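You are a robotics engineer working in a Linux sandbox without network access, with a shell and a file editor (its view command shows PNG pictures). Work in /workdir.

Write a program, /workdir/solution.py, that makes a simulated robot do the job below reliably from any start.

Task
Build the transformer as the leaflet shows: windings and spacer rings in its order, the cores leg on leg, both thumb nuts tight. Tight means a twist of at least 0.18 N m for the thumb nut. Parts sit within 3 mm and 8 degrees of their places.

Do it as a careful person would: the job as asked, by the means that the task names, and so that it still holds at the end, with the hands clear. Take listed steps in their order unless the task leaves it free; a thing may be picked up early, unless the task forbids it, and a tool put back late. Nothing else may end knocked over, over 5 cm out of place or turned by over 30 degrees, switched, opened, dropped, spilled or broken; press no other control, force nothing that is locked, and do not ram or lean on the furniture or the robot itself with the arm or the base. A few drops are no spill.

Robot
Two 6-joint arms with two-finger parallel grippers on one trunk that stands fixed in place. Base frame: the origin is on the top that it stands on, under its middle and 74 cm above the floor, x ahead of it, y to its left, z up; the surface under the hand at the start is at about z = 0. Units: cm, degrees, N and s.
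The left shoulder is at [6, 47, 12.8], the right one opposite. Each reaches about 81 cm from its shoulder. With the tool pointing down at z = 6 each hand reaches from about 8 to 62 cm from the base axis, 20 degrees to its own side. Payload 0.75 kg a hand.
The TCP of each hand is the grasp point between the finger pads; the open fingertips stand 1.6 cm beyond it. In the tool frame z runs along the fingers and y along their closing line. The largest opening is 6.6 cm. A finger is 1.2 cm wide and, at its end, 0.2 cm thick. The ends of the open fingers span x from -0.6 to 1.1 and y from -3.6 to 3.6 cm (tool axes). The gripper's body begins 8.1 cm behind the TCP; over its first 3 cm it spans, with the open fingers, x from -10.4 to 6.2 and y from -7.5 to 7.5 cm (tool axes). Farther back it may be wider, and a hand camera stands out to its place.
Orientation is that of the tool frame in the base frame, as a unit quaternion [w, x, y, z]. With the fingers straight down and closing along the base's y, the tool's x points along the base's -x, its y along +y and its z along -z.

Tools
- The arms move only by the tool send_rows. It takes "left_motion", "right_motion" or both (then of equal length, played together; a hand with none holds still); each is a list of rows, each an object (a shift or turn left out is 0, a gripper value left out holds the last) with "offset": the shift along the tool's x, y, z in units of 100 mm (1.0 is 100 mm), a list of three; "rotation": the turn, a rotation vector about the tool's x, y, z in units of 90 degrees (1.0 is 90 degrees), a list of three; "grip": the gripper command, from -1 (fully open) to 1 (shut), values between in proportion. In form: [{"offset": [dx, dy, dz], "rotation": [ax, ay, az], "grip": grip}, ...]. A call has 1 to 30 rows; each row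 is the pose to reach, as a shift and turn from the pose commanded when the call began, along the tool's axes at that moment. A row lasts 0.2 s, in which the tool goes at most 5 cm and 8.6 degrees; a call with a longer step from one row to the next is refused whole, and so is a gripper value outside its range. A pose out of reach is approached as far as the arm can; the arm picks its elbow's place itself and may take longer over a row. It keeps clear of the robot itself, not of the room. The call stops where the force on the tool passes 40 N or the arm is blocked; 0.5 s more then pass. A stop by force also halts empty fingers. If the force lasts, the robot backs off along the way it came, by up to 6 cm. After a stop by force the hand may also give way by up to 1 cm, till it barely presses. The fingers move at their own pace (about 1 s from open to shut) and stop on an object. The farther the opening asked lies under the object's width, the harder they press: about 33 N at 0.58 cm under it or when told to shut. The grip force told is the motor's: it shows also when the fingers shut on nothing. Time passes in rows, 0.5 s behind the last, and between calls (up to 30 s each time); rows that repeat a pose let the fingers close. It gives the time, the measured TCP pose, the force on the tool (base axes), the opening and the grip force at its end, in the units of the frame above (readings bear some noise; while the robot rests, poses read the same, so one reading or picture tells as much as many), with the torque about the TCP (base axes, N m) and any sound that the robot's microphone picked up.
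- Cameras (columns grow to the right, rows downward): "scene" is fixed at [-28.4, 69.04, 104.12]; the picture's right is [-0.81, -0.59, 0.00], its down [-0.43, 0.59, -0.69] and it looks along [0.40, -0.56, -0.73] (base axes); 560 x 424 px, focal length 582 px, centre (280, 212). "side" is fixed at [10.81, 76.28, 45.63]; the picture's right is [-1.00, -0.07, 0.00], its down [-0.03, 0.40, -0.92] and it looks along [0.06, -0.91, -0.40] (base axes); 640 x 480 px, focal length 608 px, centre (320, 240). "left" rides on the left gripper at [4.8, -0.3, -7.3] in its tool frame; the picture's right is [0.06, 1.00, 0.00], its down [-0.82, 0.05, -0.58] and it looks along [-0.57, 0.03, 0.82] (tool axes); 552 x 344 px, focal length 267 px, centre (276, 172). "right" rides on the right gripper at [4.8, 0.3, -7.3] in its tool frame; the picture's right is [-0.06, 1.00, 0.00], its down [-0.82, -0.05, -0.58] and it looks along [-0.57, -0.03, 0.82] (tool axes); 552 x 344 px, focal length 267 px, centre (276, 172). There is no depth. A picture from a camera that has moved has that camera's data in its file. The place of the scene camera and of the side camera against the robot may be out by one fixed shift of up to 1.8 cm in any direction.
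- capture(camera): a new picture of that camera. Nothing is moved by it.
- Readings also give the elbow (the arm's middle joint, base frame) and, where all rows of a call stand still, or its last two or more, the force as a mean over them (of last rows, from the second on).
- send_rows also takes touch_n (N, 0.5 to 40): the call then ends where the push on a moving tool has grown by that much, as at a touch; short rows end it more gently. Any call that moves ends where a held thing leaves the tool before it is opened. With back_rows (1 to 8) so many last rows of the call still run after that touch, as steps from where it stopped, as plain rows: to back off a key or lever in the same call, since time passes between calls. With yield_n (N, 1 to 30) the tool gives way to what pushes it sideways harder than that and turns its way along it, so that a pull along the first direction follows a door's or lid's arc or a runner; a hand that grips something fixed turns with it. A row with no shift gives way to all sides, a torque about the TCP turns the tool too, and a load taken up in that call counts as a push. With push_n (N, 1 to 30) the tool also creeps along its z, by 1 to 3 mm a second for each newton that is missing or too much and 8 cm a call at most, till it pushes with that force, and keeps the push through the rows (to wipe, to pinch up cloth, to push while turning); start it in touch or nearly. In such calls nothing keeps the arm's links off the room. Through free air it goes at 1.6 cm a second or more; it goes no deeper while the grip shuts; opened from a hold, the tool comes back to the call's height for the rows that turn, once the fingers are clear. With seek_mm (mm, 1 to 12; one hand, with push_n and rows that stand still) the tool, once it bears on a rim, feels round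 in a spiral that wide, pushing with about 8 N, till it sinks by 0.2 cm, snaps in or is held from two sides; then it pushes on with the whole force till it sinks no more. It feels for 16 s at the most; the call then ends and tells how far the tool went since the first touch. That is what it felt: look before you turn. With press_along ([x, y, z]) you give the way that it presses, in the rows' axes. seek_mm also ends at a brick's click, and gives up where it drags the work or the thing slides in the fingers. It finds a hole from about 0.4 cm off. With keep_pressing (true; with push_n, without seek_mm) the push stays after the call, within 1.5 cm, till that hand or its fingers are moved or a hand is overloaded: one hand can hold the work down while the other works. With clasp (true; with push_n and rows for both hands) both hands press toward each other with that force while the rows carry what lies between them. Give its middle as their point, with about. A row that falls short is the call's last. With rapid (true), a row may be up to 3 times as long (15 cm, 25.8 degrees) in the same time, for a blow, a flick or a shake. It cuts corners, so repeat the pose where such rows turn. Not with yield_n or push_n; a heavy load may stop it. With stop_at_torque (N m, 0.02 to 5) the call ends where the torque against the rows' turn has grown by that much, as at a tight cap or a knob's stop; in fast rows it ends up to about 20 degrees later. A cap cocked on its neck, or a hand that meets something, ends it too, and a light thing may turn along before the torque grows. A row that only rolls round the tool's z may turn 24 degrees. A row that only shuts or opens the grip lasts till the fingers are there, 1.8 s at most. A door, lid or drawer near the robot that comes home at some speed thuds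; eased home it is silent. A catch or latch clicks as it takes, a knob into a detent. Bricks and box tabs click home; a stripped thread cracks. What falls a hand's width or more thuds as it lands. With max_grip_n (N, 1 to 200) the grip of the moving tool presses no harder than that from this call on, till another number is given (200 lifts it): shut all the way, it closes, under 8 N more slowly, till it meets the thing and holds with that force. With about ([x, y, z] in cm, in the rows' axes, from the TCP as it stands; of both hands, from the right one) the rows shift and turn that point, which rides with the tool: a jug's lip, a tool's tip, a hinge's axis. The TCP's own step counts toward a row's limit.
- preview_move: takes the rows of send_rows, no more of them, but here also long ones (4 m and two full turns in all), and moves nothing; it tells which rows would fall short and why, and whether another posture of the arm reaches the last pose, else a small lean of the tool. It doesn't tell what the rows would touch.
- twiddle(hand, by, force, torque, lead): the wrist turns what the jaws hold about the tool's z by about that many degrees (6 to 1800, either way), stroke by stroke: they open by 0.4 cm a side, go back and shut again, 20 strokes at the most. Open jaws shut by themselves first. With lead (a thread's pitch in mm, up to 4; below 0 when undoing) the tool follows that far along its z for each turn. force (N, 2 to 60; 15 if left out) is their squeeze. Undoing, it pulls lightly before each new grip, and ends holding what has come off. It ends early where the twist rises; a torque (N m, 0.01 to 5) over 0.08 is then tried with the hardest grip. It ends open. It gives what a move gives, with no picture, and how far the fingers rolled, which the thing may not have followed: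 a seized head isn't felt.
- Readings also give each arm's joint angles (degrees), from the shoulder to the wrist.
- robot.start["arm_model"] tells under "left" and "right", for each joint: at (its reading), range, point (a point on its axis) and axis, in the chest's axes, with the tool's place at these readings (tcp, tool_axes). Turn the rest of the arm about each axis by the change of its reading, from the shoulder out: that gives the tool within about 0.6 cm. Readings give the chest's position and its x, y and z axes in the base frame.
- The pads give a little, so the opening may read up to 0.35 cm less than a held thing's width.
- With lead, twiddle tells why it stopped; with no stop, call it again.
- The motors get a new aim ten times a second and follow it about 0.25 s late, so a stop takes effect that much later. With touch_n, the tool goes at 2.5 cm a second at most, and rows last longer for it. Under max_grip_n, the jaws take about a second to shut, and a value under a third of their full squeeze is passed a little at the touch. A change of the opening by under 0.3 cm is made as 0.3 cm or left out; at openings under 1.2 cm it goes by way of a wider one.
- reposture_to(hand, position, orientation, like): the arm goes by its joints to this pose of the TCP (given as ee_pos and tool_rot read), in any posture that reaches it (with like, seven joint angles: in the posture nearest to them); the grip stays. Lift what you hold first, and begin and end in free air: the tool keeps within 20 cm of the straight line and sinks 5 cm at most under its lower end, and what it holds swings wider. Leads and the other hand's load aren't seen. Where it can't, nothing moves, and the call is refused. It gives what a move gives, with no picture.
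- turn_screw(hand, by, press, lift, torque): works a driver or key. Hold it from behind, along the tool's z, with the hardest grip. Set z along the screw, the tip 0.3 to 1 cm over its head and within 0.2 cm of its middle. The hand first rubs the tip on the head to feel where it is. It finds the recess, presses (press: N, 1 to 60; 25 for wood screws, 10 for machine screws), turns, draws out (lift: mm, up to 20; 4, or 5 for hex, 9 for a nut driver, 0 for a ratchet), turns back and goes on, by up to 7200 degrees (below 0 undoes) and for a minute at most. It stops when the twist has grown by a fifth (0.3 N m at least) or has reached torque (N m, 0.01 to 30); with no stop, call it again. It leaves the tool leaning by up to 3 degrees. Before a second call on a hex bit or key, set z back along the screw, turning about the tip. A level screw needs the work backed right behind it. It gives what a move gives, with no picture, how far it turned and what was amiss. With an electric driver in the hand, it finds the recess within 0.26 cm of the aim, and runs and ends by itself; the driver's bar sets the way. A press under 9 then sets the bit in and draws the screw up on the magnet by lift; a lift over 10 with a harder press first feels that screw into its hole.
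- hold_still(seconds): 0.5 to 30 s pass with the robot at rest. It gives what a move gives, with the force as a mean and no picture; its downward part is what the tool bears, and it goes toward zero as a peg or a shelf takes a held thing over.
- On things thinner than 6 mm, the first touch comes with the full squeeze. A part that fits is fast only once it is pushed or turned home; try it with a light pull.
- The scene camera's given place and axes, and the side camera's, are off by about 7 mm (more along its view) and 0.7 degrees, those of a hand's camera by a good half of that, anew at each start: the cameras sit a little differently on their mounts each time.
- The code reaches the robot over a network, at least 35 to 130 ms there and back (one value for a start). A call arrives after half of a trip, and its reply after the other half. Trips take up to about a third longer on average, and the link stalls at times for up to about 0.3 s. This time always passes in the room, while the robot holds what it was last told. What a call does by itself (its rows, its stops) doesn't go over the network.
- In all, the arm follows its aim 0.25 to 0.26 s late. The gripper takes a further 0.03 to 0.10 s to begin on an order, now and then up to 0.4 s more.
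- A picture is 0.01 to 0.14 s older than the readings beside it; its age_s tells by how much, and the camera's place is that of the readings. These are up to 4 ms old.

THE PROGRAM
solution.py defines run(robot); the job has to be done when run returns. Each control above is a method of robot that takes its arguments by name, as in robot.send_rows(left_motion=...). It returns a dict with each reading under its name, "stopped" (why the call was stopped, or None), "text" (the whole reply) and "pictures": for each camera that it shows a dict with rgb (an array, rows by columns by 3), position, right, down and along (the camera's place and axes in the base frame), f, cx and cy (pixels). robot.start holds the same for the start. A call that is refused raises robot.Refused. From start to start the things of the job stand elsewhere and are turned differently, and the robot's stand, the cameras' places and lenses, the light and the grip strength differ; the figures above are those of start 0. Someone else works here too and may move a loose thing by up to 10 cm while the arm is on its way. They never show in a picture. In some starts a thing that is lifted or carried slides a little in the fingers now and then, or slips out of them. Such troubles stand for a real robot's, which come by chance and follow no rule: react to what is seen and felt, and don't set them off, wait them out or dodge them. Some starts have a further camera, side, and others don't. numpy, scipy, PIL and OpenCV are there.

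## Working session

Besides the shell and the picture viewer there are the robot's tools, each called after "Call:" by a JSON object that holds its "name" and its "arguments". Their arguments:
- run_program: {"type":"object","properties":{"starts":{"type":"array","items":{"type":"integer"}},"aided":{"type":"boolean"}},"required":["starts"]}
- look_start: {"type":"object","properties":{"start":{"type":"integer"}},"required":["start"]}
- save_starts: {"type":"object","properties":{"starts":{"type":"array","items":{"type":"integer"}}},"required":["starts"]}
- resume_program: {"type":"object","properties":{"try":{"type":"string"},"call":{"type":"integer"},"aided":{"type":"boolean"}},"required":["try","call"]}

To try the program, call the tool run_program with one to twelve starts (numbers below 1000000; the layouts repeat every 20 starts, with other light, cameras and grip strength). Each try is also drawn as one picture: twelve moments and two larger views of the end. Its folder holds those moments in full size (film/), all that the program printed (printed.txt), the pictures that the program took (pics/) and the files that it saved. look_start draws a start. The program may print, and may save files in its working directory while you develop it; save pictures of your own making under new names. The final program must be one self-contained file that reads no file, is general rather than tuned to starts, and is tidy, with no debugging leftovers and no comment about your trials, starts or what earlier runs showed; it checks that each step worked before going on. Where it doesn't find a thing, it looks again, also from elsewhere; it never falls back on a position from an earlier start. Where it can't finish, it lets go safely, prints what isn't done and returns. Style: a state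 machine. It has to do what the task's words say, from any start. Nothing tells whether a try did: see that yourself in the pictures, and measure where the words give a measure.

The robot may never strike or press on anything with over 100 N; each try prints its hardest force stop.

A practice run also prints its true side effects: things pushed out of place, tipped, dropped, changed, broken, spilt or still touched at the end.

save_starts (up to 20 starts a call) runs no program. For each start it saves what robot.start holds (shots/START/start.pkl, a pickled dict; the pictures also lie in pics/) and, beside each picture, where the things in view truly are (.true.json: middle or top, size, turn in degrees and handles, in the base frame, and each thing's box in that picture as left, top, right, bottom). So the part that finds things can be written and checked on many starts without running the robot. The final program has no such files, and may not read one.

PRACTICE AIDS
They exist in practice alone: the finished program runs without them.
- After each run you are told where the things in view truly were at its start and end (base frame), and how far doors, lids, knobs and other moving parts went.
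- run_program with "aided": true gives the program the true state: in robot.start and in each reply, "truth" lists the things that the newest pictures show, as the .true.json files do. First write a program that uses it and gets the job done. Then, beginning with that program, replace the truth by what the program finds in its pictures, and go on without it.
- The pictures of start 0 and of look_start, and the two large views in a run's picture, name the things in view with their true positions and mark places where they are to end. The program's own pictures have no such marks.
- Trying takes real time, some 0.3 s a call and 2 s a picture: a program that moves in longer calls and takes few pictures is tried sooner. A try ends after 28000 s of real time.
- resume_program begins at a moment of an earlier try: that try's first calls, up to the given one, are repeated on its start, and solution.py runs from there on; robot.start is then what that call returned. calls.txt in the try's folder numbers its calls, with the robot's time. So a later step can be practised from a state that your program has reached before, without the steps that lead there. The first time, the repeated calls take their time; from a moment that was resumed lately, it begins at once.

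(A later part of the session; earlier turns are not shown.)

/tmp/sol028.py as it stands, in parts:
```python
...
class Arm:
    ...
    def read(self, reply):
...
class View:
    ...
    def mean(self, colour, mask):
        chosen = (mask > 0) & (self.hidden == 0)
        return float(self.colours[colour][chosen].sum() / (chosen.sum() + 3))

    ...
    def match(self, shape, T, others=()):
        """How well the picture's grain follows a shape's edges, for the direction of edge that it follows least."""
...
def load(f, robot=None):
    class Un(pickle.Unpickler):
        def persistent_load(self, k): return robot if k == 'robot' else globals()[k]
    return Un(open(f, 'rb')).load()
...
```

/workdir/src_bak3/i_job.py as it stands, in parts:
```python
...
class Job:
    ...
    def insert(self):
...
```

```bash
cd /workdir && cat src/e_calib.py src/f_find.py src/z_dev.py
```

```text
# ---------------------------------------------------------------- calibration

class Calibration:
    """Finds the arms' errors from pictures of things that stand level and still.

    For each arm: six joint offsets, four joints' sag, and how the camera's mount is
    shifted along the fingers and tilted about their tips.
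    """

    SPREAD = np.r_[np.array([1.0, 1.2, 1.2, 4.0, 2.5, 3.5, 0.06, 0.06, 0.08, 0.08]) * DEG, 0.15, 0.35 * DEG, 0.35 * DEG]

    def __init__(self, arms):
        self.arms, self.marks, self.sightings = arms, [], []

    def new_mark(self, place):
        self.marks.append(place)
        return len(self.marks) - 1

    def add(self, sighting, mark):
        """Books a sighting, trusting it no more than the arm's readings and the shape's sizes deserve."""
        view = sighting.view
        fit = alike(sighting.shape, sighting.fit, inv(view.camera) @ self.marks[mark])
        ray = -inv(fit.pose)[:3, 3]
        size, tilt = (0.002, 0.1) if sighting.shape is BASE else (0.02, 3.0)
        modes = [np.r_[size * ray, 0, 0, 0]]
        for axis in np.eye(3):
            modes += [np.r_[0.04 * axis, 0, 0, 0], np.r_[np.cross(axis, ray), axis] * 0.08 * DEG,
                      np.r_[0, 0, 0, axis] * tilt * DEG]
        noise = np.array(modes).T @ np.array(modes)
        information = fit.information @ np.linalg.inv(np.eye(6) + noise @ fit.information)
        self.sightings.append((view.arm, view.q, fit.pose, information, mark))

    def solve(self, rounds, tolerance=12.0):
        each = len(self.SPREAD)
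        first_mark = each * len(self.arms)
        for _ in range(rounds):
            prior = np.r_[np.tile(self.SPREAD, len(self.arms)) ** -2, np.full(3 * len(self.marks), 1e-2)]
            H = np.diag(prior)
            b = -prior * np.r_[np.concatenate([arm.errors for arm in self.arms]), np.zeros(3 * len(self.marks))]
            for arm, q, seen, information, mark in self.sightings:
                place, tool = self.marks[mark], arm.true_pose(q)
                error = untwist(inv(tool @ arm.mount @ seen) @ place)
                joints = arm.chain.jacobian(q + arm.correction(q), place[:3, 3])
                lever = place[:3, 3] - apply(tool, TIPS)
                mount = [np.r_[tool[:3, 2], 0, 0, 0]] + [np.r_[np.cross(axis, lever), axis] for axis in tool[:3, :2].T]
                motions = np.column_stack([joints, (joints * arm.chain.weights(q))[:, 1:5], *mount])
                J = np.c_[-np.kron(np.eye(2), place[:3, :3].T) @ motions, np.eye(6)[:, [0, 1, 5]]]
                weight = information / (1 + error @ information @ error / tolerance)
                index = np.r_[each * self.arms.index(arm) + np.arange(each), first_mark + 3 * mark + np.arange(3)]
                H[np.ix_(index, index)] += J.T @ weight @ J
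                b[index] -= J.T @ weight @ error
            change = np.linalg.solve(H, b)
            for k, arm in enumerate(self.arms):
                arm.errors = arm.errors + change[each * k:each * (k + 1)]
            for k, (x, y, yaw) in enumerate(change[first_mark:].reshape(-1, 3)):
                self.marks[k] = self.marks[k] @ pose(rot_z(yaw), (x, y, 0))


# ---------------------------------------------------------------- finding things on the bench

CELL = 0.2
BENCH_X, BENCH_Y = np.arange(-12, 68, CELL), np.arange(-66, 56, CELL)
GRID = np.stack(np.meshgrid(BENCH_X, BENCH_Y, indexing='ij'), -1)
Sighting = collections.namedtuple('Sighting', 'score shape view fit')


def from_above(view, image, z):
    """An image laid onto the bench's grid at height z, and where that is seen well."""
    camera = view.camera
    lens = np.array([[view.f, 0, view.centre[0]], [0, view.f, view.centre[1]], [0, 0, 1]])
    corner = np.array([BENCH_X[0], BENCH_Y[0], z]) - camera[:3, 3]
    warp = lens @ camera[:3, :3].T @ np.c_[[0, CELL, 0], [CELL, 0, 0], corner]
    top, seen = [cv2.warpPerspective(a, warp, GRID.shape[1::-1], flags=cv2.WARP_INVERSE_MAP | cv2.INTER_LINEAR)
                 for a in (image, 1 - view.hidden)]
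    steep = (BENCH_X[:, None] - camera[0, 3]) ** 2 + (BENCH_Y - camera[1, 3]) ** 2 < (1.3 * corner[2]) ** 2
    return top, (seen > 0) & steep


def stencil(inside, around, yaw):
    """A filter on the bench's grid: the mean inside a thing less the mean around it."""
    x, y = np.mgrid[-38:39, -38:39] * CELL
    x, y = np.abs(x * math.cos(yaw) + y * math.sin(yaw)), np.abs(y * math.cos(yaw) - x * math.sin(yaw))
    inner, outer = inside(x, y), around(x, y)
    return (inner / inner.sum() - outer / outer.sum()).astype(np.float32)


def peaks(view, likeness, z, inside, around, yaws, least):
    """Places where a picture is more alike inside a stencil than around it, best first."""
    top, seen = from_above(view, likeness, z)
    if not seen.any():
        return []
    j, i, columns, rows = cv2.boundingRect(seen.astype(np.uint8))
    window = np.s_[i:i + rows, j:j + columns]
    top = (top * seen)[window]
    scores = [cv2.filter2D(top, -1, stencil(inside, around, yaw), borderType=cv2.BORDER_CONSTANT) for yaw in yaws]
    best, turn = np.max(scores, axis=0), np.argmax(scores, axis=0)
    found = np.argwhere((best > least) & (best == cv2.dilate(best, np.ones((15, 15), np.uint8))))
    return sorted([(best[a, b], pose(rot_z(yaws[turn[a, b]]), (*GRID[window][a, b], 0))) for a, b in found],
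                  key=lambda peak: -peak[0])


def within(x, y, length, width):
    return (x < length) & (y < width)


def base_guesses(view):
    """The base gives itself away by the thin dark frame of its pocket."""
    light = np.log(view.image.mean(2) + 10)
    grooves = np.clip(cv2.morphologyEx(light, cv2.MORPH_BLACKHAT, np.ones((11, 11), np.uint8)), 0, 0.8) / 0.8
    return peaks(view, grooves, 1.05, lambda x, y: within(x, y, 3.5, 1.6) & ~within(x, y, 3.0, 1.1),
                 lambda x, y: within(x, y, 2.5, 0.7) | within(x, y, 4.8, 3.0) & ~within(x, y, 4.0, 2.1),
                 np.arange(0, 180, 7.5) * DEG, 0.25)


def sight_base(view, guess):
    """Fits the base in a picture whose camera may still be some degrees off."""
    start = view.slide(BASE, [inv(view.camera) @ guess], 8)[0]
    fits = [view.fit(BASE, start @ pose(rot_y(a * DEG) @ rot_x(b * DEG)), info(1, 1, 2, 5, 5, 6), reaches=(8, 5, 3, 2, 2))
            for a, b in ((0, 0), (4, 0), (-4, 0), (0, 4), (0, -4))]
    fit = max(fits, key=lambda f: f.support)
    return Sighting(fit.support * min(1.0, fit.amount / 120), BASE, view, fit)


def find_base(views):
    """All good sightings of the base in these pictures, best first."""
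    guesses = sorted([(score, view, guess) for view in views for score, guess in base_guesses(view)],
                     key=lambda item: -item[0])
    found = sorted([sight_base(view, guess) for _, view, guess in guesses[:10]], key=lambda s: -s.score)
    return [s for s in found if s.score > 0.87 and apart(seen_at(s), seen_at(found[0])) < 9]


def sight_assembly(view, body, guesses, reach, others):
    """Fits the base and what is built on it, sliding it by up to reach pixels from the best guess."""
    starts = view.slide(body, [inv(view.camera) @ T for T in guesses], reach, others)[:3]
    if reach > 30:
        starts = view.slide(body, [T @ pose(rot_z(turn * DEG)) for T in starts for turn in (0, -5, 5)], 15, others)[:3]
    fits = [view.fit(body, T, info(0.5, 0.5, 0.3, 0.4, 0.4, 3), others, (5, 3, 2.5, 2)) for T in starts]
    fit = max(fits, key=lambda f: f.support)
    return Sighting(fit.support * min(1.0, fit.amount / 50), body, view, fit)


def seen_at(sighting):
    return sighting.view.camera @ sighting.fit.pose


def levelled(T, z=0.0):
    return pose(rot_z(yaw_of(T)), (T[0, 3], T[1, 3], z))


def alike(shape, fit, T):
    """The same fit, turned about the shape's own axis as near to T as its symmetry allows."""
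    turn = yaw_of(inv(fit.pose) @ T)
    spin = rot_z(turn if shape.is_round else turn - wrap(turn, math.pi))
    return fit._replace(pose=fit.pose @ pose(spin), information=in_axes(fit.information, spin))


def bench_colour(views):
    middle = (GRID[..., 0] > 12) & (GRID[..., 0] < 40) & (np.abs(GRID[..., 1]) < 28)
    tops = [from_above(view, view.image, 0) for view in views]
    return np.median(np.vstack([top[seen & middle] for top, seen in tops]), axis=0)


def judge(view, shape, fit, others=()):
    """Scores a fit by its edges, the colours within and around it, and how much of it is in sight."""
    mask = view.covered(shape, fit.pose, others)
    core = grown(mask, -1) if grown(mask, -1).sum() > 0.3 * mask.sum() else mask
    band = grown(mask, 5) - grown(mask, 2)
    for other, at in others:
        band = band * (1 - view.covered(other, at) * (other.colour in (shape.colour, None)))
    colour = view.mean(shape.colour, core)
    contrast = ramp(1 - view.mean(shape.colour, band) / (colour + 0.01), 0.1, 0.65)
    if shape.colour == 'dark':
        contrast = max(contrast, ramp(view.mean('light', band) - view.mean('light', core), 0.15, 0.6))
    sight = view.shows(view.project(apply(fit.pose, shape.points))).mean()
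    edges = fit.support * ramp(view.match(shape, fit.pose, others), -0.05, 0.55)
    contrast = max(contrast, 0.7 * ramp(edges, 0.55, 0.8))
    return Sighting(float(edges * ramp(colour, 0.1, 0.55) * contrast * ramp(sight, 0.2, 0.85)), shape, view, fit)


def sight_part(view, shape, guess, turn, reach, others=()):
    """Fits a part that lies as guess says, but for a shift and a turn about the upright of up to turn degrees."""
    eye = inv(view.camera)
    scale = view.f / max((eye @ guess)[2, 3], 5)
    count = 0 if shape.is_round and lean(guess) < 0.1 else math.ceil(turn * DEG * shape.length * scale / 4)
    starts = [eye @ turned(guess, rot_z(k * turn * DEG / max(count, 1)), shape.middle) for k in range(-count, count + 1)]
    spread = in_axes(info(1, 1, 0.25, 0.6, 0.6, 10) if lean(guess) < 0.1 else info(1, 1, 0.25, 2, 2, 6), guess[:3, :3])
    fits = [view.fit(shape, T, spread, others, (5, 3, 2, 2) if scale > 12 else (4, 2.5, 2))
            for T in view.slide(shape, starts, round(reach * scale), others)[:2]]
    return max([judge(view, shape, fit, others) for fit in fits], key=lambda s: s.score)


def part_sightings(view, shape, z, may_hold):
    """Everything in a picture that looks like this part, standing at height z in a place that may hold it."""
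    wall = shape.width - (shape.bore or -1)
    yaws = [0.0] if shape.is_round else np.arange(0, 180, 60 / shape.length) * DEG
    guesses = peaks(view, view.colours[shape.colour], z + 0.6 * shape.height,
                    lambda x, y: (shape.outside(x, y) < 0) & (shape.outside(x, y) > -wall),
                    lambda x, y: (np.abs(shape.outside(x, y) - 0.9) < 0.5) | (shape.outside(x, y) < -wall - 0.4),
                    yaws, 0.2)
    guesses = [at_height(guess, z) for _, guess in guesses if may_hold(shape, at_height(guess, z))]
    found = [sight_part(view, shape, guess, 10 if shape is BAR else 40, 1.2) for guess in guesses[:6]]
    return [s for s in found if s.score > 0.3]


import pickle, time, os, glob
np.set_printoptions(precision=2, suppress=True, linewidth=200)
CALLS = [0]
def say(*a):
    with open('log.txt', 'a') as f: print(*a, file=f)
def log_move(arm, reply, cut, astray):
    odd = [l for l in reply['text'].split('\n') if not l.startswith(('left_', 'right_', 'clock', 'chest', 'stopped')) and 'joints allow' not in l]
    if odd: say('   ?', odd)
    if cut or astray: say('   !', arm.side, 'astray' if astray else '', reply['stopped'], [l for l in reply['text'].split('\n') if 'reach' in l or 'leant' in l])
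def log_play(arm, start, path, command, heading, learn):
    with open('plays.pkl', 'ab') as f: pickle.dump((CALLS[0], arm.side, start, np.array(path), command, heading, learn, arm.q, arm.leads(arm.q), arm.width, arm.reply[arm.side + '_force']), f)
def draw(v,items,scale=3,crop=True,gamma=.7):
    im=cv2.resize(((v.rgb[:,:,::-1]/255.)**gamma*255).astype(np.uint8),None,fx=scale,fy=scale,interpolation=cv2.INTER_CUBIC);A=[]
    for k,(sh,T,*o) in enumerate(items):
        E=v.edges(sh,T,o[0] if o else ())
        for p in E.pixels: cv2.circle(im,tuple(np.rint(((p+.5)*scale-.5)*16).astype(int)),int(5*scale),[(0,255,0),(255,0,255),(255,255,0)][k%3],-1,cv2.LINE_AA,4)
        A.append(E.pixels)
    A=np.vstack(A) if A else []
    if crop and len(A):
        a=np.maximum((A.min(0)-12)*scale,0).astype(int);b=((A.max(0)+12)*scale).astype(int);im=im[a[1]:b[1],a[0]:b[0]]
    return im
class Pk(pickle.Pickler):
    def persistent_id(self, o):
        if isinstance(o, Counted): return 'robot'
        if isinstance(o, (type, Shape)):
            return next((k for k, v in globals().items() if v is o), None)
        if isinstance(o, View) and self.lean:
            for k in ('colours', 'grain'): o.__dict__.pop(k, None)
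    lean = True
def dump(o, f):
    with open(f, 'wb') as h: Pk(h).dump(o)
def load(f, robot=None):
    class Un(pickle.Unpickler):
        def persistent_load(self, k): return robot if k == 'robot' else globals()[k]
    return Un(open(f, 'rb')).load()
class Counted:
    def __init__(self, robot): self._r = robot; self.start = robot.start; self.Refused = robot.Refused
    def __getattr__(self, k):
        f = getattr(self._r, k)
        def g(**a):
            CALLS[0] += 1
            r = f(**a)
            if 'truth' in r and k == 'capture': TRUTH[:] = r['truth']
            return r
        return g
TRUTH = []
NOTES = [0]
def note(label, view, items):
    t0 = time.process_time(); NOTES[0] += 1; os.makedirs('n', exist_ok=True)
    v = copy.copy(view); v.image = None
    dump((v, items, list(TRUTH)), 'n/%03d_%s.pkl' % (NOTES[0], label))
def note_all(label, views, shape, place, scene):
    NOTES[0] += 1; os.makedirs('n', exist_ok=True); V = [copy.copy(v) for v in views]
    for v in V: v.image = None
    dump((V, shape, place, scene, list(TRUTH)), 'n/%03d_%s.all' % (NOTES[0], label))
def snapshot(job, state):
    say('[%d] %s' % (CALLS[0], state.__name__))
    os.makedirs('s', exist_ok=True)
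    if state.__name__ not in ('calibrate', 'stock', 'choose', 'recover', 'search', 'approach'): return
    if state.__name__ in ('calibrate', 'stock'): dump((job, state.__name__), 's/%d.pkl' % CALLS[0])
    else:
        j = copy.copy(job); j.views = []
        if job.bench is not None:
            j.bench = copy.copy(job.bench); j.bench.heights = j.bench.tight = j.bench.loose = j.bench.near = None
        dump((j, state.__name__), 's/%d_%s.pkl' % (CALLS[0], state.__name__))
RESUME = None
def resumed(robot, job, state):
    robot = Counted(robot)
    if RESUME:
        job, name = load(RESUME, robot); CALLS[0] = int(os.path.basename(RESUME).split('_')[0].split('.')[0])
        if job.bench is not None: job.map_without(job.thing if job.held is not None else None)
        return job, getattr(job, name)
    job = Job(robot)
    return job, job.survey
```

```bash
cd /workdir && cat src/g_bench.py src/g_lost.py; cat dev/lib.py; cat dev/lg; ls dev runs/032_start88 runs/032_start88/s | head -80
```

```text
# ---------------------------------------------------------------- what stands where

class Thing:
    """A loose part. On the ribbed rest, the x of its place runs along the ribs."""

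    def __init__(self, shape, place, view=None):
        self.shape, self.on_rest, self.inspected = shape, False, False
        if shape.reversible and place[2, 2] < 0:
            place = place @ shape.over
        if lean(place) < 6 * DEG:
            self.on_rest = abs(place[2, 3] - REST_TOP) < 0.4 and shape.bore == SPACER.bore and view is not None
            yaw = rib_direction(view, place[:3, 3]) if self.on_rest else yaw_of(place)
            place = pose(rot_z(yaw) @ (np.eye(3) if place[2, 2] > 0 else DOWN), place[:3, 3])
        elif shape.is_round:
            place = place @ pose(rot_z(math.atan2(place[2, 1], place[2, 0])))
        gap = shape.lowest(place) - REST_TOP * self.on_rest
        self.place = shifted(place, -UP * gap * (gap < 0.4))

    @property
    def middle(self):
        return apply(self.place, self.shape.middle)

    def take_as(self, shape):
        """One core is the other one turned over."""
        if shape in CORES and self.shape in CORES and shape is not self.shape:
            self.shape, self.place = shape, self.place @ shape.over


def standing(sighting):
    """The thing in a sighting that stands upright on the bench or on the rest."""
    seen = seen_at(sighting)
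    z = REST_TOP if seen[2, 3] > REST_TOP / 2 and sighting.shape in (RED, SPACER) else 0.0
    return Thing(sighting.shape, levelled(shifted(seen, along_sight(sighting.view, seen[:3, 3], z) - seen[:3, 3]), z), sighting.view)


def along_sight(view, point, z):
    """The point at height z that lies on the line of sight to another."""
    ray = point - view.camera[:3, 3]
    return point + ray * (z - point[2]) / ray[2]


def rib_direction(view, middle):
    x, y = np.mgrid[-4.5:4.5:0.1, -4.5:4.5:0.1]
    pixels = view.project(apply(inv(view.camera), np.dstack([x, y, 0 * x]) + middle))
    along_x, along_y = np.gradient(cv2.GaussianBlur(np.log(sample(view.image, pixels).mean(2) + 10), (0, 0), 1))
    used = (grown(view.shows(pixels), -3) > 0) & (np.abs(np.hypot(x, y) - 3.6) < 0.9)
    slope = (along_x + 1j * along_y)[used]
    return np.angle(np.sum(slope ** 2 / (np.abs(slope) + 0.02))) / 2 + math.pi / 2


def candidates(views, shape, z, bench):
    """Sightings of a part that stands at height z, gathered by place."""
    found, groups = [s for view in views for s in part_sightings(view, shape, z, bench.may_hold)], []
    for sighting in sorted(found, key=lambda s: -s.score):
        near = [group for group in groups if apart(seen_at(group[0]), seen_at(sighting)) < 2.5]
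        if near:
            near[0].append(sighting)
        else:
            groups.append([sighting])
    return groups


def merit(group):
    return 0.8 * group[0].score + 0.2 * (group[1].score if len(group) > 1 else 0.4)


def take_stock(views, base, bench):
    """Gives each part of the leaflet the place that suits it best."""
    groups = [group for shape in set(LEAFLET_ORDER) for group in candidates(views, shape, REST_TOP * (shape in (RED, SPACER)), bench)
              if merit(group) > 0.4 and BASE.outside(*(inv(base) @ seen_at(group[0]))[:2, 3]) > 0.5]
    cores = [[group for group in groups if group[0].shape is shape] for shape in CORES]
    pairs = [pair for pair in itertools.product(*cores) if apart(seen_at(pair[0][0]), seen_at(pair[1][0])) > 2.5]
    best_pair = list(max(pairs, key=lambda pair: merit(pair[0]) + merit(pair[1]), default=()))
    chosen, wanted = [], list(LEAFLET_ORDER)
    for group in best_pair + sorted(groups, key=merit, reverse=True):
        if group[0].shape in wanted and all(apart(seen_at(group[0]), seen_at(other[0])) > 2.5 for other in chosen):
            wanted.remove(group[0].shape)
            chosen.append(group)
    return chosen


def cells(points):
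    index = np.rint((points[..., :2] - GRID[0, 0]) / CELL).astype(int)
    index = np.clip(index, 0, np.array(GRID.shape[:2]) - 1)
    return index[..., 0], index[..., 1]


def distances(place):
    return np.hypot(GRID[..., 0] - place[0], GRID[..., 1] - place[1])


def footprint(shape, place):
    """How far each cell of the grid lies outside a shape."""
    local = (GRID - place[:2, 3]) @ place[:2, :2]
    return shape.outside(local[..., 0], local[..., 1])


def top_of(shape, place):
    """The cells of the grid around a shape, and the height of its top there."""
    corners = apply(place, [(x, y, z) for x in (-shape.length, shape.length) for y in (-shape.width, shape.width)
                            for z in (0, shape.height)])
    window = tuple(slice(index.min(), index.max() + 1) for index in cells(corners))
    eye = pose(DOWN, place[:3, 3] * (1, 1, 0) + UP * 1000)
    rays = apply(inv(eye), np.dstack([GRID[window], 0 * GRID[window][..., 0]]).reshape(-1, 3)) / 1000
    return window, np.maximum(1000 - shape.cast(inv(eye) @ place, rays)[0], 0).reshape(GRID[window].shape[:2])


def bare_in(views):
    """The cells of the grid in which one of these pictures shows the bare bench."""
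    tops = [from_above(view, view.colours['bench'], 0) for view in views]
    return np.any([seen & (cv2.blur(top, (3, 3)) > 0.5) for top, seen in tops], axis=0)


def patch_sizes(mask):
    """For each cell of a mask, the area of the patch that it belongs to."""
    _, labels, sizes, _ = cv2.connectedComponentsWithStats(mask.astype(np.uint8))
    return sizes[labels, cv2.CC_STAT_AREA] * (labels > 0) * CELL ** 2


class Bench:
    """A height map of everything that the hands have to keep clear of."""

    LEAFLET_SLOPE, CLUTTER, WALL = 2.9, 6.0, 60.0
    MAST = [((0, 0), 3.3, 10.0), ((-1, 0), 2.3, WALL), ((-5, 0), 3.0, WALL)]

    def __init__(self, views):
        self.floor = self.rest = self.over_base = self.over_studs = np.zeros(GRID.shape[:2], bool)
        self.base = self.heights = self.tight = self.near = self.loose = None
        self.widen(bare_in(views))

    def widen(self, bare):
        sizes = patch_sizes(self.floor | grown(grown(self.floor | bare, -2), 2))
        self.floor = sizes == sizes.max()

    @property
    def foot(self):
        """Where the bare bench ends ahead, for each y. The leaflets lean back from there."""
        return BENCH_X[-1 - self.floor[::-1].argmax(0)] - np.where(self.floor.any(0), 0.5, 99)

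    def may_hold(self, shape, place):
        """A part lies amid bare bench, or on the rest that does."""
        on_rest, circle = place[2, 3] > 0, np.linspace(0, 2 * math.pi, 40, endpoint=False)
        around = [np.c_[np.cos(circle) * (shape.length + gap), np.sin(circle) * (shape.width + gap), 0 * circle]
                  for gap in ((3, 4.5) if on_rest else (1.5, 2.5))]
        bare = self.floor[cells(apply(place, np.vstack(around)))].mean()
        return bare > (0.2 if on_rest else 0.62) and place[0, 3] < self.foot[cells(place[:3, 3])[1]]

    def credit(self, shape, place):
        """How likely a pose is for a stray part: borne by something, and on or amid bench that was bare at first."""
        at = cells(apply(place, shape.points))
        bare = (self.floor | self.rest & (GRID[..., 0] < self.foot))[at].mean()
        bearer = STUD_TOP if self.over_base[at].any() else REST_TOP * self.rest[at].any()
        return (max(ramp(bare, 0.0, 0.6), 0.8 if self.may_hold(shape, levelled(place)) else 0.3)
                * max(ramp(shape.lowest(place) - bearer, 1.3, 0.5), 0.3))

    def account_for(self, base, things):
        """What the base and the parts cover or hide is bench too, once they are gone."""
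        self.floor |= footprint(BASE, base) < 1.5
        for thing in things:
            self.floor |= (footprint(thing.shape, thing.place) < 1.5) & (thing.place[2, 2] == 1)
        self.floor |= patch_sizes(~self.floor) < 4
        self.rest = np.any([distances(t.place[:2, 3]) < 13 for t in things if t.on_rest] + [self.rest], axis=0)

    def raise_map(self, base, scene, shoulders, margin):
        heights = np.where(self.floor, 0.0, np.where(self.rest, 0.5, self.CLUTTER))
        heights = np.where(GRID[..., 0] > self.foot, self.LEAFLET_SLOPE * (GRID[..., 0] - self.foot), heights)
        heights[~self.floor & ((GRID[..., 0] > 58) | (np.abs(GRID[..., 1]) > 54) & (GRID[..., 0] > 18))] = self.WALL
        for place, radius, height in self.MAST + [(shoulder, 8, 18.0) for shoulder in shoulders]:
            heights = np.maximum(heights, (distances(place) < radius) * height)
        for shape, place in scene:
            window, top = top_of(shape, place)
            heights[window] = np.maximum(heights[window], top)
        self.base, self.over_base, self.heights = base, footprint(BASE, base) < 0.8, heights.astype(np.float32)
        self.over_studs = np.any([distances(apply(base, (x, 0, 0))) < 1.3 for x in (-STUD_X, STUD_X)], axis=0)
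        self.tight, self.near, self.loose = [
            cv2.dilate(self.heights, cv2.getStructuringElement(cv2.MORPH_ELLIPSE, (2 * round(by / CELL) + 1,) * 2))
            for by in (margin, 1.0, 1.4)]

    def risk(self, points):
        """0 where points keep well clear, up to 1 where they come close, and infinite where they touch."""
        at, z = cells(points), np.maximum(points[:, 2], 0.55)
        if (z < self.tight[at]).any():
            return math.inf
        return float((z < self.loose[at]).any()) / 2 + float(((z < self.loose[at] + 1.5) & (self.loose[at] > 3)).any()) / 2


# ---------------------------------------------------------------- finding a part that has fallen

Location = collections.namedtuple('Location', 'score place sighting')
CAMERA_SLOP = np.linalg.inv(info(0.08, 0.08, 0.08, 0.5, 0.5, 0.5))


def heaps(views, shape, bench, scene):
    """Spots where the pictures agree on the part's colour and nothing known has it, with their strength."""
    size, layers, levels = min(shape.width, 1.4) / CELL, [], (0.9, 2.5, 4.5, 6.5, 9)
    possible = grown(bench.floor | bench.rest, 8) > 0
    likenesses = [view.colours[shape.colour] * (1 - grown(np.any(
        [view.hidden] + [view.covered(other, at) for other, at in view.among(scene)
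                         if other.colour == shape.colour and apart(view.camera @ at, bench.base) > 6], axis=0), 3))
                  for view in views]
    for z in levels:
        tops = [from_above(view, likeness.astype(np.float32), z) for view, likeness in zip(views, likenesses)]
        mean = (sum(top * seen for top, seen in tops) / (sum(seen for _, seen in tops) + 0.3)).astype(np.float32)
        blob = cv2.GaussianBlur(mean, (0, 0), size) - cv2.GaussianBlur(mean, (0, 0), 2.5 * size)
        layers.append(blob * possible * ((bench.loose > z - 1.8) & bench.over_base | (z < 2)))
    best, level = np.max(layers, axis=0), np.argmax(layers, axis=0)
    found = np.argwhere((best > 0.03) & (best == cv2.dilate(best, np.ones((21, 21), np.uint8))))
    return [(best[a, b], np.r_[GRID[a, b], levels[level[a, b]]]) for a, b in found]


def likely_spots(views, shape, bench, scene, near, done):
    """Where to try a lost part's middle: where it seems to stand upright, then where its colour heaps up."""
    groups = [group for z in (0.0, REST_TOP)[:1 + shape.is_round] for group in candidates(views, shape, z, bench)]
    spots = [apply(seen_at(group[0]), shape.middle) for group in sorted(groups, key=merit, reverse=True) if merit(group) > 0.5]
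    spots += [spot for _, spot in sorted(heaps(views, shape, bench, scene), key=lambda heap: -heap[0] / (20 + flat(heap[1] - near)))]
    fresh = []
    for spot in spots:
        if all(np.linalg.norm((spot - other) * (1, 1, 0.7)) > 1.5 for other in done + fresh):
            fresh.append(spot)
    return fresh


@functools.lru_cache(None)
def orientations(shape):
    """The ways in which a part may have come to lie."""
    if shape.is_round:
        return [rot_z(yaw) @ rot_y(tilt) for tilt in np.arange(0, 91 if shape.reversible else 181, 15) * DEG
                for yaw in np.linspace(0, 2 * math.pi, 1 + round(22 * math.sin(tilt)), endpoint=False)]
    faces = [np.eye(3), rot_x(90 * DEG)] + [DOWN, rot_y(90 * DEG)] * (shape is not BAR)
    leans = [np.eye(3)] + [turn(side * 22 * DEG) for turn in (rot_x, rot_y) for side in (-1, 1)]
    return [rot_z(yaw) @ tilt @ face for face in faces for tilt in leans
            for yaw in np.arange(0, 360 if face is faces[1] and shape is not BAR else 180, 40 / shape.length) * DEG]


def fit_to_all(views, shape, place, scene):
    """Fits one pose of a part to pictures from several sides."""
    others, size = [view.among(scene) for view in views], 1 / shape.length
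    for shift, turn, reaches in ((1.0, 25 * size, (4, 2.5, 2)), (0.3, 12 * size, (3, 2)), (0.1, 3 * size, (2.5, 2))):
        starts = [inv(view.camera) @ place for view in views]
        if shift > 0.2:
            starts = [view.slide(shape, [T], math.ceil(shift * view.f / max(T[2, 3], 8)), near)[0]
                      for view, T, near in zip(views, starts, others)]
        fits = [view.fit(shape, T, info(*[shift] * 3, *[turn] * 3), near, reaches)
                for view, T, near in zip(views, starts, others)]
        weights = [fit.support ** 4 * fit.information @ np.linalg.inv(np.eye(6) + CAMERA_SLOP @ fit.information)
                   for fit in fits]
        pull = sum(W @ untwist(inv(place) @ view.camera @ fit.pose) for W, view, fit in zip(weights, views, fits))
        place = place @ twist(np.linalg.solve(sum(weights) + info(2, 2, 2, 30, 30, 30), pull))
    return weigh(shape, place, [judge(view, shape, fit, near) for view, fit, near in zip(views, fits, others)])


def weigh(shape, place, sightings):
    amounts = np.array([s.fit.amount for s in sightings])
    score = (amounts / (amounts.sum() + 1e-9)) @ [s.score for s in sightings] * ramp(amounts.sum(), 10, 50)
    return Location(score * ramp(shape.lowest(place), -1.5, -0.4), place, max(sightings, key=lambda s: s.score))


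def level_if_alike(views, shape, found, scene):
    """A part that seems to lean a little is taken to lie level, if the pictures bear that out nearly as well."""
    if found.place is None or not 3 * DEG < lean(found.place) < 25 * DEG:
        return found
    axis = np.cross(found.place[:3, 2], UP) * np.sign(found.place[2, 2])
    place = turned(found.place, rot(axis / np.linalg.norm(axis) * lean(found.place)), shape.middle)
    level = weigh(shape, place, [sight_part(view, shape, place, 0, 0.3, view.among(scene)) for view in views])
    say(' level? %.2f %.2f %.0f' % (level.score, found.score, lean(found.place) / DEG))  #DEV
    return level if level.score > 0.93 * found.score else found


def around(middle, shape, scene):
    """What of a scene is near enough to hide some of a part."""
    return [(other, place) for other, place in scene if flat(place[:3, 3] - middle) < other.length + shape.length + 4]


def locate(views, shape, middle, scene):
    """The pose of a part whose middle is near this point, in whatever way it lies."""
    scene = around(middle, shape, scene)
    ball = middle + shape.length * np.vstack([np.eye(3), -np.eye(3)])
    shown = [(view.shows(view.project(apply(inv(view.camera), ball))).mean() - 0.01 * flat(view.camera[:3, 3] - middle), view)
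             for view in views]
    views = [view for share, view in sorted(shown, key=lambda item: -item[0])[:4] if share > 0.3]
    guesses = []
    for view in views[:2]:
        eye, others = inv(view.camera), view.among(scene)
        starts = [eye @ pose(R, middle - R @ shape.middle) for R in orientations(shape)]
        starts = view.slide(shape, starts, math.ceil(max(1.3, 0.6 * shape.length) * view.f / apply(eye, middle)[2]))
        fits = [view.fit(shape, T, info(1, 1, 1, 12, 12, 12), others, (4, 2.5, 2)) for T in starts[:12]]
        sightings = sorted([judge(view, shape, fit, others) for fit in fits], key=lambda s: -s.score)
        guesses += [seen_at(s) for k, s in enumerate(sightings) if s.score > 0.12 and
                    not any(same_way(shape, s.fit.pose, better.fit.pose) for better in sightings[:k])][:4]
    twins = [apply(place, other.middle) for other, place in scene if other.colour == shape.colour]
    found = [fit_to_all(views, shape, guess, scene) for guess in guesses]
    best = max([location for location in found
                if all(np.linalg.norm(apply(location.place, shape.middle) - twin) > 1 for twin in twins)],
               key=lambda location: location.score, default=Location(0, None, None))
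    return level_if_alike(views, shape, best, scene)


def same_way(shape, A, B, by=8 * DEG):
    """Whether two poses of a part have the same look, but for their places."""
    R = A[:3, :3].T @ B[:3, :3]
    return ((abs(R[2, 2]) if shape.reversible else R[2, 2]) > math.cos(by)
            and (shape.is_round or abs(R[0, 0]) > math.cos(by)))
import glob,pickle,sys,json,os,time
sys.path.insert(0,'/workdir/dev')
for f in sorted(glob.glob('/workdir/src/*.py')): exec(compile(open(f).read(),f,'exec'))
from mont import mont
def say(*a): print(*a)
def truth(s):
    T={}
    for f in glob.glob(f'/workdir/shots/{s}/pics/*.true.json'):
        d=json.load(open(f));d=d if isinstance(d,list) else d.get('things',[])
        for t in d:
            T[(t['name'],tuple(t['centre']))]=t
    return list(T.values())
def survey(s):
    L=pickle.load(open(glob.glob(f'/workdir/runs/01[67]_start{s}/log.pkl')[0],'rb'))
    class Rb: start=L[0]
    arms={k:Arm(Rb,k) for k in('left','right')};V=[]
    for k,A in arms.items():
        W=[];M=[]
        for e in L[1:]:
            if e['side']==k: A.read(e['reply']);W.append(View(e['p'],A));M.append(inv(A.reading)@camera_pose(e['p']))
        A.mount=M[0]@twist(np.mean([untwist(inv(M[0])@m) for m in M],0));A.mount=find_mount(W)
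        V+=[v.hide_fingers() for v in W]
    return list(arms.values()),V
def calibrated(s):
    f=f'/workdir/dev/cal{s}.pkl';arms,V=survey(s)
    for a in arms: a.bench_colour=bench_colour([v for v in V if v.arm is a])
    if os.path.exists(f):
        E,B=pickle.load(open(f,'rb'))
        for a,e in zip(arms,E):a.errors=e
        return arms,V,B
    F=find_base(V);C=Calibration(arms);m=C.new_mark(levelled(seen_at(F[0])))
    for x in F: C.add(x.view,BASE,alike(BASE,x.fit,inv(x.view.camera)@C.marks[m]),m)
    C.solve(3,1e4);C.solve(4)
    pickle.dump(([a.errors for a in arms],C.marks[m]),open(f,'wb'));return arms,V,C.marks[m]
NAMES={'coil former':FORMER,'copper winding':COPPER,'taped winding':TAPED,'red winding':RED,'spacer ring':SPACER,'thumb nut':NUT,'clamp bar':BAR}
def true_parts(s):
    out=[]
    for t in truth(s):
        sh=(UPPER_CORE if t['tilt']>90 else LOWER_CORE) if t['name']=='ferrite core' else NAMES.get(t['name'])
        if sh: out.append((sh,pose(rot_z(t['yaw']*DEG),[*t['centre'][:2],1.4 if sh in(RED,SPACER) else 0])))
    return out

def noted(f):
    v,items,T=load(f);v.image=cv2.GaussianBlur(v.rgb.astype(np.float32),(0,0),.6);return v,items,T
def state(d,name,k=-1):
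    fs=sorted(glob.glob(f'/workdir/runs/{d}*/s/*{name}*'),key=lambda f:int(re.findall(r'\d+',os.path.basename(f))[0]));return load(fs[k])[0]
import re
def pic_view(f,arm,width=6.6):
    p=json.load(open(f[:-4]+'.json'));p['rgb']=cv2.imread(f)[:,:,::-1].copy()
    S=pickle.load(open('/workdir/shots/1/start.pkl','rb'))
    class Rb: start=S
    M=inv(Arm(Rb,arm.side).reading)@camera_pose(S['pictures'][arm.side])
    arm.note(camera_pose(p)@inv(M));arm.width=width;return View(p,arm).hide_fingers()
Arm.failures=[];Arm.blocked=False
#!/bin/bash
# dev/lg RUN [pattern]
grep -v -E '^   s |joints allow a turn' runs/$1/log.txt | grep -E "${2:-.}" | cut -c1-${W:-200}
dev:
a.png
an1.py
b.png
base.py
cal0.pkl
cal1.pkl
cal10.pkl
cal11.pkl
cal12.pkl
cal13.pkl
cal14.pkl
cal15.pkl
cal16.pkl
cal17.pkl
cal18.pkl
cal19.pkl
cal2.pkl
cal3.pkl
cal4.pkl
cal5.pkl
cal6.pkl
cal7.pkl
cal8.pkl
cal9.pkl
data.py
exp_tight.py
fing.pkl
fing.py
fit_clamp_bar.pkl
fit_coil_former.pkl
fit_ferrite_core.pkl
fit_red_winding.pkl
fit_spacer_ring.pkl
fit_taped_winding.pkl
fit_thumb_nut.pkl
fit_transformer_base.pkl
g_bar_c.png
g_base_t.png
g_core_f.png
g_former_c.png
g_nut_t.png
g_ring_s.png
g_winding_r.png
g_winding_t.png
geo.py
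kerr.py
kfit.py
kin.py
lg
lib.py
mont.py
mot.py
plot.py
shapes.py
show.py
st0.pkl
st1.pkl
st10.pkl
st11.pkl
st12.pkl
st13.pkl
st14.pkl
st15.pkl
st16.pkl
st17.pkl
st18.pkl
st19.pkl
st2.pkl
st3.pkl
st4.pkl
st5.pkl
st6.pkl
st7.pkl
st8.pkl
st9.pkl
stocked_026_start40.pkl
stocked_026_start44.pkl
stocked_026_start45.pkl
stocked_026_start51.pkl
```

```bash
cd /workdir && cat > dev/plays.py <<'EOF'
import sys,pickle,numpy as np
np.set_printoptions(precision=2,suppress=True,linewidth=220)
def plays(run):
    out=[]
    with open(f'/workdir/runs/{run}/plays.pkl','rb') as f:
        while True:
            try: out.append(pickle.load(f))
            except EOFError: break
    return out
if __name__=='__main__':
    D=np.pi/180
    for c,side,start,path,cmd,head,learn,q,leads,w,F in plays(sys.argv[1]):
        if int(sys.argv[2])<=c<=int(sys.argv[3]):
            print(c,side[0],'goal',path[-1]/D,'cmd-goal',(cmd-path[-1])/D,'got-goal',(q-path[-1])/D,F)
EOF
python3 dev/plays.py 032_start88 245 272; sed -n 250,270p runs/032_start88/calls.txt | cut -c1-300
```

```text
245 l goal [ 55.83  -1.83 126.64   9.78  36.92 -35.54] cmd-goal [ 0.1  -0.78 -0.24  0.04 -0.01  0.19] got-goal [ 0.01  0.18  0.24  0.55 -0.31 -0.92] [0.0, -0.4, -3.9]
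247 l goal [ 58.92  57.76  20.07  15.43  95.48 -72.03] cmd-goal [-0.11  0.22 -0.33  0.13  0.14  0.24] got-goal [ 0.    0.67 -1.64 -0.23  0.87  0.2 ] [-2.3, 4.8, -2.4]
249 l goal [ 59.31  54.21  26.1   14.8   90.35 -73.88] cmd-goal [ 0.1  -2.78  0.85  0.01 -0.54 -0.27] got-goal [-0.    0.22 -1.21 -0.18  0.66  0.03] [4.7, -7.2, 0.1]
250 l goal [ 59.42  63.16  10.39  14.71  99.9  -70.56] cmd-goal [ 0.1  -0.28  0.39  0.37 -0.31  0.09] got-goal [ 0.05 -3.26  5.99 -0.26 -2.97 -0.6 ] [-0.6, 2.8, -1.1]
252 l goal [ 59.47  59.89  16.05  14.29  96.93 -71.53] cmd-goal [-0.03  1.95 -0.05  0.28  2.5   0.13] got-goal [ 0.02  1.02 -0.27  0.27  2.29  0.18] [2.1, -2.3, 10.0]
253 l goal [ 59.49  60.92  11.76  14.36  99.22 -70.81] cmd-goal [-0.05  0.93  0.03  0.11  0.21  0.02] got-goal [-0.05 -0.78  3.26 -0.23 -1.23 -0.07] [-1.7, 2.3, -0.8]
254 l goal [ 59.43  60.14  14.04  14.43  98.   -71.22] cmd-goal [ 0.01  1.71 -0.23  0.58  1.44  0.05] got-goal [-0.04  2.99 -2.81  0.3   2.94  0.37] [-0.2, 1.5, -0.2]
255 l goal [ 59.39  63.13   8.07  14.73 100.93 -70.27] cmd-goal [ 0.05 -1.28 -0.04  0.15 -1.5  -0.11] got-goal [-0.   -2.5   6.73 -0.26 -4.67 -0.68] [1.7, -1.1, -2.7]
256 l goal [ 59.39  60.63  17.35  14.46  96.26 -71.81] cmd-goal [0.05 1.22 0.45 0.41 3.17 0.1 ] got-goal [ 0.08  1.09 -0.73  0.13  3.12  0.01] [1.1, -2.6, 1.1]
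257 l goal [ 59.47  61.72  11.53  14.42  99.38 -70.78] cmd-goal [-0.03  0.12 -0.1   0.08  0.05  0.07] got-goal [-0.01  1.33 -0.3  -0.21  0.13  0.34] [0.1, 1.2, -1.2]
258 l goal [ 59.46  63.06  11.23  14.44  99.51 -71.31] cmd-goal [-0.02 -1.21  0.53  0.52 -0.08 -0.12] got-goal [-0.08  0.32  0.    0.35  0.4   0.2 ] [0.9, 0.7, 0.9]
259 l goal [ 59.38  63.38  10.17  14.79  99.91 -70.79] cmd-goal [ 0.06 -1.53  0.03  0.06 -0.48 -0.2 ] got-goal [ 0.02 -0.16  1.06 -0.18 -0.69 -0.16] [-0.1, -0.2, -2.5]
260 l goal [ 59.4   63.22  11.6   14.61  99.22 -70.94] cmd-goal [ 0.05 -1.37  0.64  0.24  0.21 -0.14] got-goal [ 0.02 -1.66  5.48 -0.23 -2.06 -0.49] [1.7, -4.3, -1.2]
261 l goal [ 59.42  61.56  15.64  14.37  97.16 -71.43] cmd-goal [ 0.02  0.29 -0.34  0.47  2.27 -0.01] got-goal [ 0.01  1.53 -2.99  0.18  3.68  0.35] [-1.0, 0.7, -0.5]
262 l goal [ 59.43  62.88  12.65  14.55 100.85 -71.08] cmd-goal [ 0.01 -2.4   2.95  0.29 -1.41 -0.19] got-goal [ 0.02 -0.27 -1.42 -0.07  1.03  0.27] [1.1, -0.4, -0.5]
265 l goal [ 59.46  58.92  16.49  14.42  98.96 -71.22] cmd-goal [-0.02 -2.37 -0.89  0.43  0.47 -0.05] got-goal [-0.01 -0.14 -2.84 -0.01  1.55  0.28] [1.5, -0.6, -1.0]
266 l goal [ 61.27  62.47  10.39   9.32 105.13 -68.64] cmd-goal [ 0.08  0.22 -0.17  0.06  0.07  0.27] got-goal [ 0.01 -2.26  4.56 -0.41 -2.37 -0.38] [-1.1, 2.5, -0.1]
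268 l goal [ 58.48  60.22 -75.69  19.17 147.2  -59.84] cmd-goal [-0.11  1.44 -0.39  0.22 -0.04 -0.18] got-goal [ -0.27 -84.39 174.13  -7.37 -85.89 -22.59] [1.1, -1.9, 0.9]
270 l goal [ 58.04  43.24  62.35  17.49  77.98 -78.55] cmd-goal [ 0.  -2.1  0.   0.   0.   0. ] got-goal [ 0.09 -1.98  0.94 -0.32 -0.43 -0.02] [3.3, -5.0, -0.7]
271 l goal [ 81.27  25.96  88.46 -25.57  56.55  90.34] cmd-goal [ 0.15  0.47  0.25  0.04 -0.2   0.37] got-goal [ 0.53 -1.46  0.83 -1.14 -0.09  1.34] [0.1, 0.3, 0.9]
272 l goal [ 81.27  27.37  89.69 -26.23  54.1   91.52] cmd-goal [-0.49  1.19 -0.33  0.93 -0.14 -0.71] got-goal [ 0.06 -0.59  0.08 -0.36  0.22  0.5 ] [-0.1, 0.2, 1.0]
250 475.5 s send_rows
251 475.6 s capture
252 477.2 s send_rows
253 478.4 s send_rows
254 479.6 s send_rows
255 480.9 s send_rows
256 482.3 s send_rows
257 483.5 s send_rows
258 484.7 s send_rows
259 485.9 s send_rows
260 487.1 s send_rows
261 488.2 s send_rows
262 489.8 s send_rows
263 490.8 s send_rows
264 491.0 s capture
265 493.1 s send_rows
266 494.8 s send_rows
267 494.9 s capture
268 498.1 s send_rows
269 500.9 s send_rows
270 502.4 s send_rows
```

```bash
cd /workdir && cat > dev/aims.py <<'EOF'
import sys,glob,re,os
sys.path.insert(0,'/workdir/dev')
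from plays import *
D=np.pi/180
rows=[]
for d in sorted(glob.glob('/workdir/runs/0*_start*')):
    run=os.path.basename(d)
    if run[:3]<sys.argv[1] or not os.path.exists(d+'/plays.pkl') or not os.path.exists(d+'/log.txt'): continue
    P=plays(run);L=open(d+'/log.txt').read().split('\n')
    part=None;states=[]
    for l in L:
        if l.startswith('PLAN'): part=l[5:60]
        m=re.match(r'\[(\d+)\] (\w+)',l)
        if m: states.append((int(m[1]),m[2],part))
    for k,(c,s,part) in enumerate(states):
        if s=='enter' and k+1<len(states):
            p=[x for x in P if x[0]<=c][-1]
            rows.append((p[7][2]/D,run,part.split(' cost')[0],part.split('cost')[1][:14],c-states[k-1][0],states[k+1][1]))
rows.sort()
for r in rows:
    if r[0]<42: print('%.1f'%r[0],*r[1:])
for lo,hi in((0,22),(22,27),(27,35),(35,50),(50,70),(70,90),(90,200)):
    R=[r for r in rows if lo<=r[0]<hi]
    print(lo,hi,len(R),'fail',sum(r[5] not in('lower','start_nut') for r in R),'calls %.1f'%np.mean([r[4] for r in R] or [0]))
EOF
python3 dev/aims.py 026
```

```text
12.6 032_start88 upper core left  2.5 pitch -20 12 draw_back
22.9 032_start88 lower core left  1.5 pitch -10 7 lower
31.2 027_start73 upper core left  1.5 pitch 10  2 lower
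31.7 032_start93 copper winding left  0.4 pitch -10 5 lower
31.7 031_start85 taped winding left  3.4 pitch 20  9 lower
31.9 032_start93 upper core left  1.4 pitch -10 10 lower
32.8 027_start60 thumb nut left  0.0 pitch 0 t 9 draw_back
34.2 030_start66 spacer ring right  0.1 pitch 0 t 3 lower
34.3 030_start66 spacer ring right  0.1 pitch 0 t 6 lower
34.9 027_start60 thumb nut left  0.0 pitch 0 t 2 recover
36.1 030_start85 taped winding left  3.4 pitch 20  9 lower
36.2 032_start93 thumb nut right  1.0 pitch 0 t 7 start_nut
36.7 026_start56 taped winding left  1.3 pitch 10  3 lower
36.7 032_start93 coil former left  0.4 pitch -10 5 lower
37.0 032_start96 taped winding left  1.3 pitch 10  9 lower
38.4 032_start92 spacer ring right  0.1 pitch 0 t 2 lower
38.4 032_start92 clamp bar right  0.2 pitch 0 t 8 lower
38.5 032_start92 spacer ring right  0.1 pitch 0 t 6 lower
38.6 032_start90 upper core left  0.5 pitch 10  11 lower
38.8 026_start56 copper winding left  1.3 pitch 10  6 lower
39.6 027_start76 taped winding left  1.3 pitch 10  3 lower
39.8 026_start53 coil former left  0.5 pitch 10  7 lower
40.3 032_start98 thumb nut right  0.0 pitch 0 t 5 start_nut
40.5 027_start73 thumb nut right  0.0 pitch 0 t 11 start_nut
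40.5 026_start53 copper winding left  0.5 pitch 10  2 lower
40.6 032_start92 red winding right  0.1 pitch 0 t 12 lower
40.8 032_start89 clamp bar right  0.1 pitch 0 t 6 lower
41.2 027_start65 taped winding left  3.0 pitch 20  6 lower
41.5 026_start58 thumb nut right  0.0 pitch 0 [ 4 start_nut
0 22 1 fail 1 calls 12.0
22 27 1 fail 0 calls 7.0
27 35 8 fail 2 calls 5.8
35 50 47 fail 8 calls 6.4
50 70 184 fail 50 calls 6.2
70 90 130 fail 22 calls 6.2
90 200 47 fail 1 calls 6.3
```

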